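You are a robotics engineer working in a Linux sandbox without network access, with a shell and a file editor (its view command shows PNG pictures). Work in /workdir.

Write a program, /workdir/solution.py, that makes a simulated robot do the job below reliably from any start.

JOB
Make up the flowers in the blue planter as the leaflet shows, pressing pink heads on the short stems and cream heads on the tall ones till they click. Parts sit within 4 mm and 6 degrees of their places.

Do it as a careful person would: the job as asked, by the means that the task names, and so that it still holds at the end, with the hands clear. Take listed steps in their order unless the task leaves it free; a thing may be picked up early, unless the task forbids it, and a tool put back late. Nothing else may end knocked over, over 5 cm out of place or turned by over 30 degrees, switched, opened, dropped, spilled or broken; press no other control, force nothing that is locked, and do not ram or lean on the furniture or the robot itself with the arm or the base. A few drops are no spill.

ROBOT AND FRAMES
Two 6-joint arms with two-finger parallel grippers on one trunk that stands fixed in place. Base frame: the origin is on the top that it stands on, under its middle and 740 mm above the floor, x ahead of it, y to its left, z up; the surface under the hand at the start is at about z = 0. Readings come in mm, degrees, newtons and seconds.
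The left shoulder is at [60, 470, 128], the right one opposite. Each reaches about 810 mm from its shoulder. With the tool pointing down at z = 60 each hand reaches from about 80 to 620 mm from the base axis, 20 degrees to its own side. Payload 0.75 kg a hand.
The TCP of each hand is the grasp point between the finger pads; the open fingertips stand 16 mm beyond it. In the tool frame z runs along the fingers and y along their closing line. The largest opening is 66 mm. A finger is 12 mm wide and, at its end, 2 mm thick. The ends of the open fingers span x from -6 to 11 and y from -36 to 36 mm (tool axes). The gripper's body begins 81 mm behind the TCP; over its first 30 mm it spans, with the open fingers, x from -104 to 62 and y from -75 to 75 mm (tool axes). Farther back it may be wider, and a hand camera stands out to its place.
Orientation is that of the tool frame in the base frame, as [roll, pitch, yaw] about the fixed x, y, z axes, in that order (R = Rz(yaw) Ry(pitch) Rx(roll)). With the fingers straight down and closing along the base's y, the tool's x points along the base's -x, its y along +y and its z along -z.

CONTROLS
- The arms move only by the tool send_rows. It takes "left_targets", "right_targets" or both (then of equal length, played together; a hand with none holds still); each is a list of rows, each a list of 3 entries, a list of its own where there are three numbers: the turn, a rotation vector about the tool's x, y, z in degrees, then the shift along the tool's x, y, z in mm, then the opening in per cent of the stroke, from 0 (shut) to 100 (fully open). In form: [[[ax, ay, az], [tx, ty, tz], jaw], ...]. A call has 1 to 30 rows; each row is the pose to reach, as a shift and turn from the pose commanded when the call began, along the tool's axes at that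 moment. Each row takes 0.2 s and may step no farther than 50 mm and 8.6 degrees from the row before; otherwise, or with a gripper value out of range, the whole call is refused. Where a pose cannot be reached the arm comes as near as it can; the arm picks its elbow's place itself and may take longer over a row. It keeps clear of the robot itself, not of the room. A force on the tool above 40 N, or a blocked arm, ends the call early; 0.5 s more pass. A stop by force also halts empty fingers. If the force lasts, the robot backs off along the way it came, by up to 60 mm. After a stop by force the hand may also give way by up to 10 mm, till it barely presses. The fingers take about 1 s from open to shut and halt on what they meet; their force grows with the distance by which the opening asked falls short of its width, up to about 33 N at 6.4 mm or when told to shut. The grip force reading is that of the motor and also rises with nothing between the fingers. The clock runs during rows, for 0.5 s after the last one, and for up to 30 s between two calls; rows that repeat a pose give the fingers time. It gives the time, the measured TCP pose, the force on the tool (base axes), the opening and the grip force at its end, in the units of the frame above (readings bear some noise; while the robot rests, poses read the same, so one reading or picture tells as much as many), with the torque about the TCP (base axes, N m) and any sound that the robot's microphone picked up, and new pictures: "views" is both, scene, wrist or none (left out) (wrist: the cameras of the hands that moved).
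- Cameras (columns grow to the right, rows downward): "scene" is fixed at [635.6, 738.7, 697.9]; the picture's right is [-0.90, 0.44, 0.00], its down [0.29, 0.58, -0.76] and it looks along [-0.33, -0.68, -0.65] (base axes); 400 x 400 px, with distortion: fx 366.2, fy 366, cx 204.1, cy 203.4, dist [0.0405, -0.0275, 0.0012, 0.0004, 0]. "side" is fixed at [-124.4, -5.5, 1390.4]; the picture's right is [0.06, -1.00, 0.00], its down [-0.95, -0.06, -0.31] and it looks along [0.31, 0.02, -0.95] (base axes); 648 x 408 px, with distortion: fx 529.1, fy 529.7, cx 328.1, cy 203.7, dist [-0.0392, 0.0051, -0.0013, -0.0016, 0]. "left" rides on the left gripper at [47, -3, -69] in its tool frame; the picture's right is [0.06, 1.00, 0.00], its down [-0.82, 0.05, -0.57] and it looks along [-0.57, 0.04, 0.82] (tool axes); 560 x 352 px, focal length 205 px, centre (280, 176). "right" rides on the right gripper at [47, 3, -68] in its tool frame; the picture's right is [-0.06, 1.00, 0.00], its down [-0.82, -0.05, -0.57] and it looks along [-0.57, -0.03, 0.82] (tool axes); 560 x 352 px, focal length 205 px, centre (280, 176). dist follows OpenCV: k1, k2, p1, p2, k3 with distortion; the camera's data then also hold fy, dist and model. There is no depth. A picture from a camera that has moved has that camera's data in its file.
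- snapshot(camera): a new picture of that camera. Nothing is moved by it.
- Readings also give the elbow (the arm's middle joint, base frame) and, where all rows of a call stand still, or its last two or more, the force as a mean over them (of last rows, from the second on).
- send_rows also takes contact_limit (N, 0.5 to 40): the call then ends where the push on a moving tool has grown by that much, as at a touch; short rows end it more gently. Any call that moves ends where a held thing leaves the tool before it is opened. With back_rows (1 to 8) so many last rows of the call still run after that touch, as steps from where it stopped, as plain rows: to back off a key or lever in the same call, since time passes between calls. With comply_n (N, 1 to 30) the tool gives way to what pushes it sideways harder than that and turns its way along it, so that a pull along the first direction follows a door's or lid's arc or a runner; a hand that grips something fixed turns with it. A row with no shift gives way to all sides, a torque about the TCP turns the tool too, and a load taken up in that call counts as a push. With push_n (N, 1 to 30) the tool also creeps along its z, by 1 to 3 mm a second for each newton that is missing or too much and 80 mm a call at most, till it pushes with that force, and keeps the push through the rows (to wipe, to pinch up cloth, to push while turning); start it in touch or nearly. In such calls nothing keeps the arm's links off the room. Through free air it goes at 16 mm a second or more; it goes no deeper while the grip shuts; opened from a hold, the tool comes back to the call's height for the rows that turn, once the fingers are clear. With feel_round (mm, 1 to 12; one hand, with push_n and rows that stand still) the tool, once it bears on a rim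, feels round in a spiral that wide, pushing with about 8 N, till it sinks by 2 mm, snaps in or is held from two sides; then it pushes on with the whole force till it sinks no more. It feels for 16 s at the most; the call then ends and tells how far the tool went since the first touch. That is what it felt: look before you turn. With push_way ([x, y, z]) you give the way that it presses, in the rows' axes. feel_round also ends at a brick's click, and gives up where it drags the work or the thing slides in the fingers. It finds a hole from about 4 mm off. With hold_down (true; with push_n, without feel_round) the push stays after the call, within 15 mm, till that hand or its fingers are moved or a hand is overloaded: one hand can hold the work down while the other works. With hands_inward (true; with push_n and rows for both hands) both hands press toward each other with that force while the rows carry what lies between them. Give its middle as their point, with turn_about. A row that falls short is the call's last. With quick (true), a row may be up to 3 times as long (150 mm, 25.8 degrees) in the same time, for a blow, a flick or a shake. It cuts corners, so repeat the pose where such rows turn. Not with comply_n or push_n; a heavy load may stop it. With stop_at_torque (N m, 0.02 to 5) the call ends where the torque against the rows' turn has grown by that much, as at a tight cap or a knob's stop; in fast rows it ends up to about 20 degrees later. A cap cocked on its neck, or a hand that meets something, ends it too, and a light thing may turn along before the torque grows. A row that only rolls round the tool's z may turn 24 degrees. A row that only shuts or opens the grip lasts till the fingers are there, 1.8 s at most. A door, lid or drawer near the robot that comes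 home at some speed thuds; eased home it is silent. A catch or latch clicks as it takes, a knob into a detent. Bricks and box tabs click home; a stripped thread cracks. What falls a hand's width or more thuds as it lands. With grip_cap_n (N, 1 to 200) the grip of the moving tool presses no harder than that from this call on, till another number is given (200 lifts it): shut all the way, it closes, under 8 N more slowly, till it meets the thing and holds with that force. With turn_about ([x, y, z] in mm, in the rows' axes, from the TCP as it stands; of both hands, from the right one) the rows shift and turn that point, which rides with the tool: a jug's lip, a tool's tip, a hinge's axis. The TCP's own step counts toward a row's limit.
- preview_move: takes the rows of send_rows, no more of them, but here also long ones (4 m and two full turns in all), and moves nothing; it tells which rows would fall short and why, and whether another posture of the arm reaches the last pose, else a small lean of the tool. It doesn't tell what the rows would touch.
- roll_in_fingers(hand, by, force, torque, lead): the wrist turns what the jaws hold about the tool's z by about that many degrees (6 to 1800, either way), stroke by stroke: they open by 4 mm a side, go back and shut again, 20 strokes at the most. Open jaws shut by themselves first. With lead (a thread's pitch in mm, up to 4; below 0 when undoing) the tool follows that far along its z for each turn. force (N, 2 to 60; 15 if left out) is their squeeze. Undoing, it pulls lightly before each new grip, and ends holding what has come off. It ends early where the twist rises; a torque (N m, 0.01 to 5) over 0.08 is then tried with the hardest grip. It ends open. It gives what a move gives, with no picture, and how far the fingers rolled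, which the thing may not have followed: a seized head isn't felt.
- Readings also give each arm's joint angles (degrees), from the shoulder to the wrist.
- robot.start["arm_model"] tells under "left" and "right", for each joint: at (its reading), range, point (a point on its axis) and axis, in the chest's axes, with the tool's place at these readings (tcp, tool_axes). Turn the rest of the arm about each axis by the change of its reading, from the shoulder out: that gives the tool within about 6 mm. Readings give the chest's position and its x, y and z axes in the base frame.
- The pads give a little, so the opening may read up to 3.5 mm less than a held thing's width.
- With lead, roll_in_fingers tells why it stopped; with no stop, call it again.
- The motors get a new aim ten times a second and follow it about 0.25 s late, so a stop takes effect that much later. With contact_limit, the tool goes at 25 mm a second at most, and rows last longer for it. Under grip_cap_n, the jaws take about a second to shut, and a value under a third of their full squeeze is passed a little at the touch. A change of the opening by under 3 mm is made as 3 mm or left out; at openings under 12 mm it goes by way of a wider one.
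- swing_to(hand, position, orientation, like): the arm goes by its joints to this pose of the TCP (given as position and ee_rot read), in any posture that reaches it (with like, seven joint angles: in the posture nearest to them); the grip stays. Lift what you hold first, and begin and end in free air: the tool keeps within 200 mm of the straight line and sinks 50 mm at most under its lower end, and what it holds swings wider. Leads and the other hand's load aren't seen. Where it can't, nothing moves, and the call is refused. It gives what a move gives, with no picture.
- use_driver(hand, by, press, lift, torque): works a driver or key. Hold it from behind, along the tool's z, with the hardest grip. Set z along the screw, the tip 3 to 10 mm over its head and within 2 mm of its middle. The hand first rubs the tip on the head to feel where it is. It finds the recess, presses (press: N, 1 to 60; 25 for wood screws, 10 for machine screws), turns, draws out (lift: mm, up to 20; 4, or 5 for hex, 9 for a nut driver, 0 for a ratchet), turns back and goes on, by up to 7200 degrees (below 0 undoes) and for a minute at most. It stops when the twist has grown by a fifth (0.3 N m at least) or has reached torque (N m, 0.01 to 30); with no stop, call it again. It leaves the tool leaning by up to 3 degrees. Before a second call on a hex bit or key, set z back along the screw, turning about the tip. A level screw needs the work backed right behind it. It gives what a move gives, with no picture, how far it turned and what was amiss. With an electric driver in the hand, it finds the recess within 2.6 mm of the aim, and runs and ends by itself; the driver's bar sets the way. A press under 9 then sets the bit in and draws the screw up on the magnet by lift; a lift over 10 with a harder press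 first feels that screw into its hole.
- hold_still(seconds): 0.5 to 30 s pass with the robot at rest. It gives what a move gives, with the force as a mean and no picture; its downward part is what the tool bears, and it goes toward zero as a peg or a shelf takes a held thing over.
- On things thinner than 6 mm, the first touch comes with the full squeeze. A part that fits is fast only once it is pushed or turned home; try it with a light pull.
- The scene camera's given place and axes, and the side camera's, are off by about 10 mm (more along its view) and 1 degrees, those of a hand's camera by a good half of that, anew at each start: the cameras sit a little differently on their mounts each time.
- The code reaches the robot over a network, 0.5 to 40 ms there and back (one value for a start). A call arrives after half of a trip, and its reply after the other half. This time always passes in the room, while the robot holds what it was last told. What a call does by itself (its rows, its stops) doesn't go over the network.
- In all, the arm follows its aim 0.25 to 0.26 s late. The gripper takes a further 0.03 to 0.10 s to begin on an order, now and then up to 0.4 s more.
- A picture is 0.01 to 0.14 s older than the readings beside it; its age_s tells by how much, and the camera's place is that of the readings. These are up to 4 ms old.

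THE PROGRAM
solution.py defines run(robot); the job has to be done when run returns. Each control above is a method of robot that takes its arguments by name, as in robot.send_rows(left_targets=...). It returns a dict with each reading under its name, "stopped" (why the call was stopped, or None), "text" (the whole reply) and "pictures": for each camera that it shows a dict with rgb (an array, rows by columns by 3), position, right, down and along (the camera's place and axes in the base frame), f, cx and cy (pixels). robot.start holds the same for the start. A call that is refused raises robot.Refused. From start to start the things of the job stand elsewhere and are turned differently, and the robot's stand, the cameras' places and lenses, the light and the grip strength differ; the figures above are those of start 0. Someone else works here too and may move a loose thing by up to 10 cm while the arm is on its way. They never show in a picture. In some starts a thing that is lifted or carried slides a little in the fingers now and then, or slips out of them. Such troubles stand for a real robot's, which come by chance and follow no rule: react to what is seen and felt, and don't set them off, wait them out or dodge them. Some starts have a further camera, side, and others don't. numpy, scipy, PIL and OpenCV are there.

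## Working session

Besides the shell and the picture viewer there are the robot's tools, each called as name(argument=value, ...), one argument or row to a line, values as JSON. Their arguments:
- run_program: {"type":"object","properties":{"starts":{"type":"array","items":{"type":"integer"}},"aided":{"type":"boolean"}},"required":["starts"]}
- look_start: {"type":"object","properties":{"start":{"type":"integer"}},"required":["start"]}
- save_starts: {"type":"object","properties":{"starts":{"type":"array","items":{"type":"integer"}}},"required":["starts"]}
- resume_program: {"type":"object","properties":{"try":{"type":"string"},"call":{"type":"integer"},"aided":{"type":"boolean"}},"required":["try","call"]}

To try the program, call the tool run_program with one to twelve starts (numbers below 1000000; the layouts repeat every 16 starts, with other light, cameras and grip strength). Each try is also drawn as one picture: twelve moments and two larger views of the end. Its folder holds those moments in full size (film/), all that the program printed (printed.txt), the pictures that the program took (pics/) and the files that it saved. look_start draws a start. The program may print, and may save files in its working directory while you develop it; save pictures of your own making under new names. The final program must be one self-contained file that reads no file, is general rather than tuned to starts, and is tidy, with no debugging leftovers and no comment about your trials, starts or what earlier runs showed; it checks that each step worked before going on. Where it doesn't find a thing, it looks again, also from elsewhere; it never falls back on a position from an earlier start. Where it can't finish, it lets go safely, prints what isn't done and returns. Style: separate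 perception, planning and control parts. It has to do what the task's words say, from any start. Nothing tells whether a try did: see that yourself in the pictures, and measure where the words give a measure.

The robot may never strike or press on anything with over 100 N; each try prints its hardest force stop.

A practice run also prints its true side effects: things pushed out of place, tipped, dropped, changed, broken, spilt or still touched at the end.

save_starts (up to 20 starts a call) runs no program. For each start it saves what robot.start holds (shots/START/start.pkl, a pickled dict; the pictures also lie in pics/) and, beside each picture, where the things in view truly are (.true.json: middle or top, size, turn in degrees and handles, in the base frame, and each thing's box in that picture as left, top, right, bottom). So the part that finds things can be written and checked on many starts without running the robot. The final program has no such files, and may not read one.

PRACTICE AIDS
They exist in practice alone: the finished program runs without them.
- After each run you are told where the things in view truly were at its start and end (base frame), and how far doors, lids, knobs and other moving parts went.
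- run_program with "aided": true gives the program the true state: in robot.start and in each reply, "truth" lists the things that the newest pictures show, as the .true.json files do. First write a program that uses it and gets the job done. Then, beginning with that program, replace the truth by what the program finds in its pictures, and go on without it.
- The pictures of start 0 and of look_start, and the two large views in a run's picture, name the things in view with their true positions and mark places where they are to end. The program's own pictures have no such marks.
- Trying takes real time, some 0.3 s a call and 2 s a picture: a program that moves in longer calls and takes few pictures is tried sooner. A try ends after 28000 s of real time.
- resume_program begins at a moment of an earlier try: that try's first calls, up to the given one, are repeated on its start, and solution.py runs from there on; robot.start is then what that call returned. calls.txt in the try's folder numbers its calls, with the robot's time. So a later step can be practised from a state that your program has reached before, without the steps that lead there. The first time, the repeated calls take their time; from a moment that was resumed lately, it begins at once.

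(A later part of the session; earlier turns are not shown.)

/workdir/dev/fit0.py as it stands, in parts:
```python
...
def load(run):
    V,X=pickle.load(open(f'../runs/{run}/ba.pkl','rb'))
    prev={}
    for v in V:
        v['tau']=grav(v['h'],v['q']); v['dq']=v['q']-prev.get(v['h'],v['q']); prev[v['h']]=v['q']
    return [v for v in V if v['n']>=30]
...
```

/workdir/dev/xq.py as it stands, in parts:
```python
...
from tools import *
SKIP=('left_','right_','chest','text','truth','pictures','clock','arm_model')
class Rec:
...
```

```bash
cd /workdir; cut -d' ' -f2- runs/020_start0/out.txt | sed 's/  */ /g' | cut -c1-200; python -c "
import numpy as np
A=np.load('runs/020_start0/kp.npy').reshape(3,-1,12); A=(A-A.mean(1,keepdims=True)).reshape(-1,12)
print([(round(1/np.polyfit(A[:,6+j],A[:,j],1)[0],1),round(np.polyfit(A[:,j],A[:,6+j],1)[0],1)) for j in range(5)])"
```

```text
touch 24.6 [-1.7, -0.3, 2.8]
touch 22.6 [-0.2, -0.6, 3.3]
touch 22.0 [0.7, 0.0, 1.8]
touch 20.7 [-0.7, 0.2, 2.2]
touch 19.0 [-0.8, -0.1, 2.7]
touch 18.9 [-2.6, 3.2, 13.8]
(0, 0, 4) [-1.12, 1.03, 16.66] [ 0.15 -0. 0.01] [-0.06 0.17 -0.05]
(0, 0, 8) [-1.31, -0.42, 18.76] [0.08 0.1 0. ] [-0.06 -0.12 -0.08]
(0, 0, 14) [-0.27, -3.41, 21.89] [0.34 0.1 0.01] [-0.03 0.08 -0.02]
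(0, 0, 20) [-0.56, -8.07, 23.47] [ 0.42 0.1 -0. ] [-0. -0. 0.]
(5, 0, 20) [14.91, -7.52, 21.88] [ 0.02 0.3 -0.11] [ 0.08 -0.6 -1.05]
(-5, 0, 20) [-13.34, -9.01, 27.99] [ 0.75 -0.21 0.23] [-0.15 0.77 1.01]
(0, 5, 20) [0.95, 5.08, 28.9] [ 0.32 -0. 0. ] [-0.03 0.1 0.28]
(0, -5, 20) [0.75, -23.23, 20.16] [0.61 0.1 0.1 ] [-0.09 -0.03 0.2 ]
(0, 0, 14) [0.94, -6.9, 13.81] [0.23 0.1 0.11] [-0.03 0.08 -0.02]
(0, 0, 4) [-1.5, 0.77, 9.76] [0.13 0.1 0.01] [-0.03 0.08 -0.02]
touch 24.4 [-0.4, -0.3, 1.7]
touch 22.7 [-0.1, 0.2, 1.7]
touch 21.3 [-0.2, 0.2, 1.6]
touch 20.1 [0.0, -0.7, 1.9]
touch 19.3 [-2.5, -0.2, 6.2]
touch 19.1 [-4.1, 3.5, 12.2]
(0, 0, 4) [-4.83, 4.85, 21.48] [0.09 0.01 0.01] [-0.13 -0. -0.15]
(0, 0, 8) [-3.35, 4.45, 25.11] [ 0.09 0.01 -0.09] [-0.01 -0.01 -0.4 ]
(0, 0, 14) [-4.39, 8.19, 35.09] [ 0.29 -0.01 -0.05] [-0.24 0.25 -0.5 ]
 ! send_rows {'stopped': 'stopped in row 3 (left hand): the force on the tool passed its limit at 47 N (the readings are from after the stop); the commanded pose is now the measured one', 'stops so fa
 ! swing_to {'stops so far': '1, the hardest at 47 N'}
 ! send_rows {'stops so far': '1, the hardest at 47 N'}
 ! send_rows {'stops so far': '1, the hardest at 47 N'}
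 ! send_rows {'stops so far': '1, the hardest at 47 N'}
 ! send_rows {'stops so far': '1, the hardest at 47 N'}
 ! send_rows {'stops so far': '1, the hardest at 47 N'}
touch 23.3 [0.7, -0.4, 2.2]
 ! send_rows {'stops so far': '1, the hardest at 47 N'}
touch 21.9 [0.0, -0.1, 2.9]
 ! send_rows {'stops so far': '1, the hardest at 47 N'}
touch 20.9 [0.2, 1.8, 1.9]
 ! send_rows {'stops so far': '1, the hardest at 47 N'}
touch 19.5 [1.8, 0.3, 1.7]
 ! send_rows {'stops so far': '1, the hardest at 47 N'}
touch 19.2 [1.3, 5.1, 7.4]
 ! send_rows {'stops so far': '1, the hardest at 47 N'}
(0, 0, 4) [0.41, 3.82, 12.42] [ 0.29 0.08 -0.18] [0.17 0.09 0.5 ]
 ! send_rows {'stops so far': '1, the hardest at 47 N'}
(0, 0, 8) [1.53, -3.27, 11.08] [ 0.48 0.06 -0.17] [0.25 0.14 0.7 ]
 ! send_rows {'stops so far': '1, the hardest at 47 N'}
(0, 0, 14) [2.3, -4.32, 18.86] [ 0.91 0.69 -0.39] [0.22 0.23 1.06]
 ! send_rows {'stops so far': '1, the hardest at 47 N'}
(0, 0, 20) [1.75, -2.05, 24.3] [ 1.01 0.69 -0.38] [0.17 0.1 1. ]
 ! send_rows {'stops so far': '1, the hardest at 47 N'}
(5, 0, 20) [16.5, -7.7, 22.54] [ 0.27 0.66 -0.26] [ 0.23 -0.08 0.47]
 ! send_rows {'stops so far': '1, the hardest at 47 N'}
(-5, 0, 20) [-14.25, -6.36, 19.14] [ 1.43 0.23 -0.19] [0.01 0.23 1.22]
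 ! send_rows {'stops so far': '1, the hardest at 47 N'}
(0, 5, 20) [2.01, 7.24, 30.23] [ 1.19 0.48 -0.36] [0.25 0.15 1.2 ]
 ! send_rows {'stops so far': '1, the hardest at 47 N'}
(0, -5, 20) [2.38, -13.53, 20.81] [ 1.21 0.4 -0.17] [0.08 0.06 1. ]
 ! send_rows {'stops so far': '1, the hardest at 47 N'}
(0, 0, 14) [1.75, -2.27, 20.05] [ 1.03 0.63 -0.21] [0.02 0.22 0.92]
 ! send_rows {'stops so far': '1, the hardest at 47 N'}
(0, 0, 4) [-0.68, 1.47, 13.41] [ 0.61 0.51 -0.09] [-0. 0.01 0.5 ]
 ! send_rows {'stops so far': '1, the hardest at 47 N'}
 ! send_rows {'stops so far': '1, the hardest at 47 N'}
 ! send_rows {'stops so far': '1, the hardest at 47 N'}
 ! send_rows {'stops so far': '1, the hardest at 47 N'}
 ! send_rows {'stops so far': '1, the hardest at 47 N'}
 ! send_rows {'stops so far': '1, the hardest at 47 N'}
 ! send_rows {'stops so far': '1, the hardest at 47 N'}
 ! send_rows {'stops so far': '1, the hardest at 47 N'}
 ! send_rows {'stops so far': '1, the hardest at 47 N'}
 ! send_rows {'stops so far': '1, the hardest at 47 N'}
 ! send_rows {'stops so far': '1, the hardest at 47 N'}
 ! send_rows {'stops so far': '1, the hardest at 47 N'}
0.6 0 0 rad [ 0.8 0.7 -0.4 0.3 0.2 0.2 -0.5 0.3 0.3] tan [ 1.9 0.9 0.3 -0.8 -0.8 -1. -0.6 -0. 0.1] z [ 0. 1. -1. 0. -1. 0. -1. -1. 1.]
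 ! send_rows {'stops so far': '1, the hardest at 47 N'}
 ! send_rows {'stops so far': '1, the hardest at 47 N'}
 ! send_rows {'stops so far': '1, the hardest at 47 N'}
 ! send_rows {'stops so far': '1, the hardest at 47 N'}
 ! send_rows {'stops so far': '1, the hardest at 47 N'}
 ! send_rows {'stops so far': '1, the hardest at 47 N'}
 ! send_rows {'stops so far': '1, the hardest at 47 N'}
 ! send_rows {'stops so far': '1, the hardest at 47 N'}
 ! send_rows {'stops so far': '1, the hardest at 47 N'}
 ! send_rows {'stops so far': '1, the hardest at 47 N'}
 ! send_rows {'stops so far': '1, the hardest at 47 N'}
0.6 0 0 rad [-0.1 0.9 -0.6 -0.8 -0.8 0.4 0.6 0.2 0.3] tan [-0.3 0.2 0.3 -0.2 0.4 0.3 0.3 0.2 0.4] z [ 0. -1. -1. -1. 0. 2. -0. -0. 1.]
 ! send_rows {'stops so far': '1, the hardest at 47 N'}
 ! send_rows {'stops so far': '1, the hardest at 47 N'}
 ! send_rows {'stops so far': '1, the hardest at 47 N'}
 ! send_rows {'stops so far': '1, the hardest at 47 N'}
 ! send_rows {'stops so far': '1, the hardest at 47 N'}
 ! send_rows {'stops so far': '1, the hardest at 47 N'}
 ! send_rows {'stops so far': '1, the hardest at 47 N'}
 ! send_rows {'stops so far': '1, the hardest at 47 N'}
 ! send_rows {'stops so far': '1, the hardest at 47 N'}
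 ! send_rows {'stops so far': '1, the hardest at 47 N'}
 ! send_rows {'stops so far': '1, the hardest at 47 N'}
1 2 0 rad [ 0.4 0.7 0.8 1. -0.2 -0.2 -0.2 -0.3 -0.4] tan [-1.1 0.1 0.1 0.6 0.7 0.6 0.7 -0.9 -0.7] z [ 2. 0. 0. -1. -2. -0. 1. 1. 0.]
 ! send_rows {'stops so far': '1, the hardest at 47 N'}
 ! send_rows {'stops so far': '1, the hardest at 47 N'}
 ! send_rows {'stops so far': '1, the hardest at 47 N'}
 ! send_rows {'stops so far': '1, the hardest at 47 N'}
 ! send_rows {'stops so far': '1, the hardest at 47 N'}
 ! send_rows {'stops so far': '1, the hardest at 47 N'}
 ! send_rows {'stops so far': '1, the hardest at 47 N'}
 ! send_rows {'stops so far': '1, the hardest at 47 N'}
 ! send_rows {'stops so far': '1, the hardest at 47 N'}
 ! send_rows {'stops so far': '1, the hardest at 47 N'}
 ! send_rows {'stops so far': '1, the hardest at 47 N'}
1 2 0 rad [-0.5 0.1 0.1 0.3 0.3 -0.6 -0.4 0.8 0. ] tan [ 0.1 -0.5 -0.3 0.8 0.8 0. -0. -0.1 -0.1] z [-1. 1. 0. -0. 0. -1. 1. 1. -0.]
 ! send_rows {'stops so far': '1, the hardest at 47 N'}
 ! send_rows {'stops so far': '1, the hardest at 47 N'}
 ! send_rows {'stops so far': '1, the hardest at 47 N'}
 ! send_rows {'stops so far': '1, the hardest at 47 N'}
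 ! send_rows {'stops so far': '1, the hardest at 47 N'}
 ! send_rows {'stops so far': '1, the hardest at 47 N'}
 ! send_rows {'stops so far': '1, the hardest at 47 N'}
 ! send_rows {'stops so far': '1, the hardest at 47 N'}
 ! send_rows {'stops so far': '1, the hardest at 47 N'}
 ! send_rows {'stops so far': '1, the hardest at 47 N'}
 ! send_rows {'stops so far': '1, the hardest at 47 N'}
0.8 1 1 rad [ 0.1 -0.2 0.2 0.6 0. -0.1 0.2 0.2 0.1] tan [ 0.4 0. -0.3 -0.9 -0.6 -0. 1. 0.6 0.1] z [ 1. -0. 1. -1. -1. 0. 1. 0. 1.]
 ! send_rows {'stops so far': '1, the hardest at 47 N'}
 ! send_rows {'stops so far': '1, the hardest at 47 N'}
 ! send_rows {'stops so far': '1, the hardest at 47 N'}
 ! send_rows {'stops so far': '1, the hardest at 47 N'}
 ! send_rows {'stops so far': '1, the hardest at 47 N'}
 ! send_rows {'stops so far': '1, the hardest at 47 N'}
 ! send_rows {'stops so far': '1, the hardest at 47 N'}
 ! send_rows {'stops so far': '1, the hardest at 47 N'}
 ! send_rows {'stops so far': '1, the hardest at 47 N'}
 ! send_rows {'stops so far': '1, the hardest at 47 N'}
 ! send_rows {'stops so far': '1, the hardest at 47 N'}
0.8 1 1 rad [ 0.7 -0.3 -0.5 0.8 0.6 0.1 0. -0.6 -0.1] tan [-0. 0.1 -0. -0.5 -0.6 -0.2 -0.1 0.1 0.7] z [-0. -2. 0. 2. -0. -2. -0. -0. 1.]
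 ! send_rows {'stops so far': '1, the hardest at 47 N'}
 ! send_rows {'stops so far': '1, the hardest at 47 N'}
 ! send_rows {'stops so far': '1, the hardest at 47 N'}
 ! send_rows {'stops so far': '1, the hardest at 47 N'}
 ! send_rows {'stops so far': '1, the hardest at 47 N'}
 ! send_rows {'stops so far': '1, the hardest at 47 N'}
 ! send_rows {'stops so far': '1, the hardest at 47 N'}
 ! send_rows {'stops so far': '1, the hardest at 47 N'}
 ! send_rows {'stops so far': '1, the hardest at 47 N'}
 ! send_rows {'stops so far': '1, the hardest at 47 N'}
 ! send_rows {'stops so far': '1, the hardest at 47 N'}
0.6 0 0 rad [ 0.3 0.1 -0.5 -0.7 0.1 0.2 0.6 0.3 -0.1] tan [ 0.7 0.6 0.9 0.7 0.5 0.4 -0.5 -0.7 -0.6] z [ 1. 0. -1. 0. -0. 0. -0. -1. -1.]
 ! send_rows {'stops so far': '1, the hardest at 47 N'}
 ! send_rows {'stops so far': '1, the hardest at 47 N'}
 ! send_rows {'stops so far': '1, the hardest at 47 N'}
 ! send_rows {'stops so far': '1, the hardest at 47 N'}
 ! send_rows {'stops so far': '1, the hardest at 47 N'}
 ! send_rows {'stops so far': '1, the hardest at 47 N'}
 ! send_rows {'stops so far': '1, the hardest at 47 N'}
 ! send_rows {'stops so far': '1, the hardest at 47 N'}
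 ! send_rows {'stops so far': '1, the hardest at 47 N'}
 ! send_rows {'stops so far': '1, the hardest at 47 N'}
 ! send_rows {'stops so far': '1, the hardest at 47 N'}
0.6 0 0 rad [-0.9 -0.3 0.7 1.1 0.2 -0.1 0.4 0.1 -0.4] tan [ 0.1 0.6 0.3 1.5 0.5 0.4 -0.2 -0.4 -0.5] z [ 0. -1. 0. -0. -1. -0. 2. 2. -1.]
 ! send_rows {'stops so far': '1, the hardest at 47 N'}
 ! send_rows {'stops so far': '1, the hardest at 47 N'}
 ! send_rows {'stops so far': '1, the hardest at 47 N'}
 ! send_rows {'stops so far': '1, the hardest at 47 N'}
 ! send_rows {'stops so far': '1, the hardest at 47 N'}
 ! send_rows {'stops so far': '1, the hardest at 47 N'}
 ! send_rows {'stops so far': '1, the hardest at 47 N'}
 ! send_rows {'stops so far': '1, the hardest at 47 N'}
 ! send_rows {'stops so far': '1, the hardest at 47 N'}
 ! send_rows {'stops so far': '1, the hardest at 47 N'}
 ! send_rows {'stops so far': '1, the hardest at 47 N'}
1 2 0 rad [-0.3 0.3 0.3 0.2 0.1 -0.1 0. -0.1 0.3] tan [ 0.6 0.1 0.2 -0.3 -0.3 -0.3 -0.2 -0.1 -0.1] z [ 0. -0. 1. -0. -0. -0. -0. 1. 0.]
 ! send_rows {'stops so far': '1, the hardest at 47 N'}
 ! send_rows {'stops so far': '1, the hardest at 47 N'}
 ! send_rows {'stops so far': '1, the hardest at 47 N'}
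 ! send_rows {'stops so far': '1, the hardest at 47 N'}
 ! send_rows {'stops so far': '1, the hardest at 47 N'}
 ! send_rows {'stops so far': '1, the hardest at 47 N'}
 ! send_rows {'stops so far': '1, the hardest at 47 N'}
 ! send_rows {'stops so far': '1, the hardest at 47 N'}
 ! send_rows {'stops so far': '1, the hardest at 47 N'}
 ! send_rows {'stops so far': '1, the hardest at 47 N'}
 ! send_rows {'stops so far': '1, the hardest at 47 N'}
1 2 0 rad [ 0.1 -0.2 -0.2 0.6 0. -0.4 -0.2 -0.8 -0.7] tan [-0. -0. -0.2 -1. -1.3 0.6 0.6 0.7 0.7] z [ 1. 0. 0. 0. -1. -1. 1. -1. 1.]
 ! send_rows {'stops so far': '1, the hardest at 47 N'}
 ! send_rows {'stops so far': '1, the hardest at 47 N'}
 ! send_rows {'stops so far': '1, the hardest at 47 N'}
 ! send_rows {'stops so far': '1, the hardest at 47 N'}
 ! send_rows {'stops so far': '1, the hardest at 47 N'}
 ! send_rows {'stops so far': '1, the hardest at 47 N'}
 ! send_rows {'stops so far': '1, the hardest at 47 N'}
 ! send_rows {'stops so far': '1, the hardest at 47 N'}
 ! send_rows {'stops so far': '1, the hardest at 47 N'}
 ! send_rows {'stops so far': '1, the hardest at 47 N'}
 ! send_rows {'stops so far': '1, the hardest at 47 N'}
0.8 1 1 rad [ 0.5 -0. -0.2 0.2 0.1 -0.2 0. -0.1 0.7] tan [ 1.7 1.3 -0.8 -2. 0. 0.6 0.3 -0. -0.1] z [ 1. -0. -2. 0. 1. -1. 1. 0. 1.]
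 ! send_rows {'stops so far': '1, the hardest at 47 N'}
 ! send_rows {'stops so far': '1, the hardest at 47 N'}
 ! send_rows {'stops so far': '1, the hardest at 47 N'}
 ! send_rows {'stops so far': '1, the hardest at 47 N'}
 ! send_rows {'stops so far': '1, the hardest at 47 N'}
 ! send_rows {'stops so far': '1, the hardest at 47 N'}
 ! send_rows {'stops so far': '1, the hardest at 47 N'}
 ! send_rows {'stops so far': '1, the hardest at 47 N'}
 ! send_rows {'stops so far': '1, the hardest at 47 N'}
 ! send_rows {'stops so far': '1, the hardest at 47 N'}
 ! send_rows {'stops so far': '1, the hardest at 47 N'}
0.8 1 1 rad [ 0.4 0.2 0.5 1.4 0.2 -0.1 -0.1 -0.1 -0. ] tan [ 2.1 -0.6 -1. -1.6 0.5 1.4 0. -0.5 -0.3] z [-1. -1. 0. -1. -3. -2. -0. 1. 1.]
 ! send_rows {'stops so far': '1, the hardest at 47 N'}
 ! send_rows {'stops so far': '1, the hardest at 47 N'}
 ! send_rows {'stops so far': '1, the hardest at 47 N'}
 ! send_rows {'stops so far': '1, the hardest at 47 N'}
 ! send_rows {'stops so far': '1, the hardest at 47 N'}
 ! send_rows {'stops so far': '1, the hardest at 47 N'}
 ! send_rows {'stops so far': '1, the hardest at 47 N'}
 ! send_rows {'stops so far': '1, the hardest at 47 N'}
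 ! send_rows {'stops so far': '1, the hardest at 47 N'}
 ! send_rows {'stops so far': '1, the hardest at 47 N'}
 ! send_rows {'stops so far': '1, the hardest at 47 N'}
0.6 0 0 rad [-0.3 -0.5 -0.2 0.2 -0.2 0.4 0.3 0.6 0.2] tan [ 0.9 0.4 0.3 1.1 0.9 0.1 -0.5 -0.6 -0.6] z [ 1. 1. 1. 2. 0. 0. 0. 0. -1.]
 ! send_rows {'stops so far': '1, the hardest at 47 N'}
 ! send_rows {'stops so far': '1, the hardest at 47 N'}
 ! send_rows {'stops so far': '1, the hardest at 47 N'}
 ! send_rows {'stops so far': '1, the hardest at 47 N'}
 ! send_rows {'stops so far': '1, the hardest at 47 N'}
 ! send_rows {'stops so far': '1, the hardest at 47 N'}
 ! send_rows {'stops so far': '1, the hardest at 47 N'}
 ! send_rows {'stops so far': '1, the hardest at 47 N'}
 ! send_rows {'stops so far': '1, the hardest at 47 N'}
 ! send_rows {'stops so far': '1, the hardest at 47 N'}
 ! send_rows {'stops so far': '1, the hardest at 47 N'}
0.6 0 0 rad [-0.7 -0.3 -0.3 0.4 0.7 -0.3 -0.1 1. 0.4] tan [-0.6 -0.5 -0.5 -0.4 -0.4 -0.3 -0.1 -0.3 0.1] z [ 1. 1. 0. -0. 1. -1. 0. 1. -1.]
 ! send_rows {'stops so far': '1, the hardest at 47 N'}
 ! send_rows {'stops so far': '1, the hardest at 47 N'}
 ! send_rows {'stops so far': '1, the hardest at 47 N'}
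 ! send_rows {'stops so far': '1, the hardest at 47 N'}
 ! send_rows {'stops so far': '1, the hardest at 47 N'}
 ! send_rows {'stops so far': '1, the hardest at 47 N'}
 ! send_rows {'stops so far': '1, the hardest at 47 N'}
 ! send_rows {'stops so far': '1, the hardest at 47 N'}
 ! send_rows {'stops so far': '1, the hardest at 47 N'}
 ! send_rows {'stops so far': '1, the hardest at 47 N'}
 ! send_rows {'stops so far': '1, the hardest at 47 N'}
1 2 0 rad [ 0.2 0. 0.1 0.3 0.2 -0.5 -0.1 -0.1 -0.2] tan [-0.9 -0.9 0.4 1. -0.4 -0.5 -0.1 -0.1 -0. ] z [ 1. 0. -0. -1. -0. 0. 1. 0. 0.]
 ! send_rows {'stops so far': '1, the hardest at 47 N'}
 ! send_rows {'stops so far': '1, the hardest at 47 N'}
 ! send_rows {'stops so far': '1, the hardest at 47 N'}
 ! send_rows {'stops so far': '1, the hardest at 47 N'}
 ! send_rows {'stops so far': '1, the hardest at 47 N'}
 ! send_rows {'stops so far': '1, the hardest at 47 N'}
 ! send_rows {'stops so far': '1, the hardest at 47 N'}
 ! send_rows {'stops so far': '1, the hardest at 47 N'}
 ! send_rows {'stops so far': '1, the hardest at 47 N'}
 ! send_rows {'stops so far': '1, the hardest at 47 N'}
 ! send_rows {'stops so far': '1, the hardest at 47 N'}
1 2 0 rad [ 0.2 0.3 -0.7 -1. -0.3 -0.5 -0.2 -0. 0.3] tan [ 0. 0. -0.2 -0.5 -0.5 -0.4 -0.1 -0.1 0.2] z [ 1. 0. -1. 3. 2. 0. 1. 1. -1.]
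 ! send_rows {'stops so far': '1, the hardest at 47 N'}
 ! send_rows {'stops so far': '1, the hardest at 47 N'}
 ! send_rows {'stops so far': '1, the hardest at 47 N'}
 ! send_rows {'stops so far': '1, the hardest at 47 N'}
 ! send_rows {'stops so far': '1, the hardest at 47 N'}
 ! send_rows {'stops so far': '1, the hardest at 47 N'}
 ! send_rows {'stops so far': '1, the hardest at 47 N'}
 ! send_rows {'stops so far': '1, the hardest at 47 N'}
 ! send_rows {'stops so far': '1, the hardest at 47 N'}
 ! send_rows {'stops so far': '1, the hardest at 47 N'}
 ! send_rows {'stops so far': '1, the hardest at 47 N'}
0.8 1 1 rad [ 0.5 -0.3 0.2 -0.1 -0.4 -0.5 0.8 -0.1 -0.2] tan [-1.3 -0.5 0.4 -0.4 0.5 0.3 0.2 -0.1 -0.4] z [-2. -1. 0. 1. -1. 1. 0. -1. -0.]
 ! send_rows {'stops so far': '1, the hardest at 47 N'}
 ! send_rows {'stops so far': '1, the hardest at 47 N'}
 ! send_rows {'stops so far': '1, the hardest at 47 N'}
 ! send_rows {'stops so far': '1, the hardest at 47 N'}
 ! send_rows {'stops so far': '1, the hardest at 47 N'}
 ! send_rows {'stops so far': '1, the hardest at 47 N'}
 ! send_rows {'stops so far': '1, the hardest at 47 N'}
 ! send_rows {'stops so far': '1, the hardest at 47 N'}
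 ! send_rows {'stops so far': '1, the hardest at 47 N'}
 ! send_rows {'stops so far': '1, the hardest at 47 N'}
 ! send_rows {'stops so far': '1, the hardest at 47 N'}
0.8 1 1 rad [ 0.6 -0. -0.1 -0. -0.1 -0.2 0.1 -0.4 -0.1] tan [-0.2 -0.6 -0.5 -0.1 0.6 0.2 -0.5 -0.5 -0. ] z [ 0. -0. 0. 0. 0. -0. -0. 0. 1.]Traceback (most recent call last):
  File "<string>", line 3, in <module>
    A=np.load('runs/020_start0/kp.npy').reshape(3,-1,12); A=(A-A.mean(1,keepdims=True)).reshape(-1,12)
ValueError: cannot reshape array of size 276 into shape (3,newaxis,12)
```

```bash
cd /workdir; sed -i "s/SKIP=('left_'/SKIP=('stops so far','stopped in','left_'/" dev/xq.py; python -c "
import numpy as np
A=np.load('runs/020_start0/kp.npy'); A=np.vstack([a-a.mean(0) for a in (A[:10],A[10:13],A[13:])])
print([(round(1/np.polyfit(A[:,6+j],A[:,j],1)[0]),round(np.polyfit(A[:,j],A[:,6+j],1)[0])) for j in range(5)])"
```

```text
[(145, 143), (271, 226), (419, 385), (62, 49), (116, 110)]
```

```bash
cd /workdir; ls -la . src dev; wc -l src/*.py dev/*.py
```

```text
.:
total 48
drwxr-xr-x  9 agent agent 4096 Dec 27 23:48 .
drwxr-xr-x 22 root  root  4096 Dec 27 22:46 ..
drwxr-xr-x  3 agent agent 4096 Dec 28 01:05 dev
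drwxr-xr-x  2 agent agent 4096 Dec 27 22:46 pics
drwxr-xr-x 36 agent agent 4096 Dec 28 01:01 runs
drwxr-xr-x 18 agent agent 4096 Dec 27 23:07 shots
-rw-r--r--  1 agent agent 2536 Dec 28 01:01 solution.py
drwxr-xr-x  3 agent agent 4096 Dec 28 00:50 src
drwxr-xr-x  3 agent agent 4096 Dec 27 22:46 start0
-rw-r--r--  1 agent agent  313 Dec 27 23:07 up.py
drwxr-xr-x  2 agent agent 4096 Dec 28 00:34 v

dev:
total 136
drwxr-xr-x 3 agent agent 4096 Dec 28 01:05 .
drwxr-xr-x 9 agent agent 4096 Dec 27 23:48 ..
drwxr-xr-x 2 agent agent 4096 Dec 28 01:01 __pycache__
-rw-r--r-- 1 agent agent 4314 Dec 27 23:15 ba0.py
-rw-r--r-- 1 agent agent 2451 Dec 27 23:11 basic.py
-rw-r--r-- 1 agent agent 2668 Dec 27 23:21 fit0.py
-rw-r--r-- 1 agent agent 2555 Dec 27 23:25 fit1.py
-rw-r--r-- 1 agent agent 1910 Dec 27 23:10 kin.py
-rw-r--r-- 1 agent agent  797 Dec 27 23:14 mont.py
-rw-r--r-- 1 agent agent  566 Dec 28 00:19 pics.py
-rw-r--r-- 1 agent agent 1171 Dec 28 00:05 plot.py
-rw-r--r-- 1 agent agent 3862 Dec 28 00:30 survey_opt.py
-rw-r--r-- 1 agent agent 1059 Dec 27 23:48 t1.py
-rw-r--r-- 1 agent agent 2166 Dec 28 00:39 t10.py
-rw-r--r-- 1 agent agent  809 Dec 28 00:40 t11.py
-rw-r--r-- 1 agent agent  583 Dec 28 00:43 t12.py
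-rw-r--r-- 1 agent agent  518 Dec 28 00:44 t13.py
-rw-r--r-- 1 agent agent  697 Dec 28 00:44 t14.py
-rw-r--r-- 1 agent agent 1459 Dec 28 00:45 t15.py
-rw-r--r-- 1 agent agent 1194 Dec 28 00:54 t16.py
-rw-r--r-- 1 agent agent 1132 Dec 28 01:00 t17.py
-rw-r--r-- 1 agent agent 2946 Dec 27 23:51 t2.py
-rw-r--r-- 1 agent agent  658 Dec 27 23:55 t3.py
-rw-r--r-- 1 agent agent  626 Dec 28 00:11 t4.py
-rw-r--r-- 1 agent agent  194 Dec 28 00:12 t5.py
-rw-r--r-- 1 agent agent 2204 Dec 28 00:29 t6.py
-rw-r--r-- 1 agent agent 1086 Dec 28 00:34 t7.py
-rw-r--r-- 1 agent agent  591 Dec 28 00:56 t8.py
-rw-r--r-- 1 agent agent  684 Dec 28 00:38 t9.py
-rw-r--r-- 1 agent agent 4043 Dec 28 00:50 tools.py
-rw-r--r-- 1 agent agent 5769 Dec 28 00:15 xp.py
-rw-r--r-- 1 agent agent 1912 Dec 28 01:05 xq.py

src:
total 60
drwxr-xr-x 3 agent agent 4096 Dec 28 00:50 .
drwxr-xr-x 9 agent agent 4096 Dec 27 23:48 ..
drwxr-xr-x 2 agent agent 4096 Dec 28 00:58 __pycache__
-rw-r--r-- 1 agent agent 9256 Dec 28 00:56 a_geom.py
-rw-r--r-- 1 agent agent 2773 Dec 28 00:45 b_parts.py
-rw-r--r-- 1 agent agent 8435 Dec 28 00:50 c_calib.py
-rw-r--r-- 1 agent agent 8536 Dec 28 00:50 d_fit.py
-rw-r--r-- 1 agent agent 5991 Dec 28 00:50 h_arm.py
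  227 src/a_geom.py
   58 src/b_parts.py
  175 src/c_calib.py
  157 src/d_fit.py
  140 src/h_arm.py
   75 dev/ba0.py
   41 dev/basic.py
   57 dev/fit0.py
   38 dev/fit1.py
   40 dev/kin.py
   15 dev/mont.py
   10 dev/pics.py
   17 dev/plot.py
   64 dev/survey_opt.py
   15 dev/t1.py
   38 dev/t10.py
   15 dev/t11.py
    9 dev/t12.py
   12 dev/t13.py
   10 dev/t14.py
   24 dev/t15.py
   20 dev/t16.py
   21 dev/t17.py
   47 dev/t2.py
   14 dev/t3.py
   13 dev/t4.py
    4 dev/t5.py
   38 dev/t6.py
   20 dev/t7.py
   13 dev/t8.py
   17 dev/t9.py
   69 dev/tools.py
  114 dev/xp.py
   35 dev/xq.py
 1662 total
```

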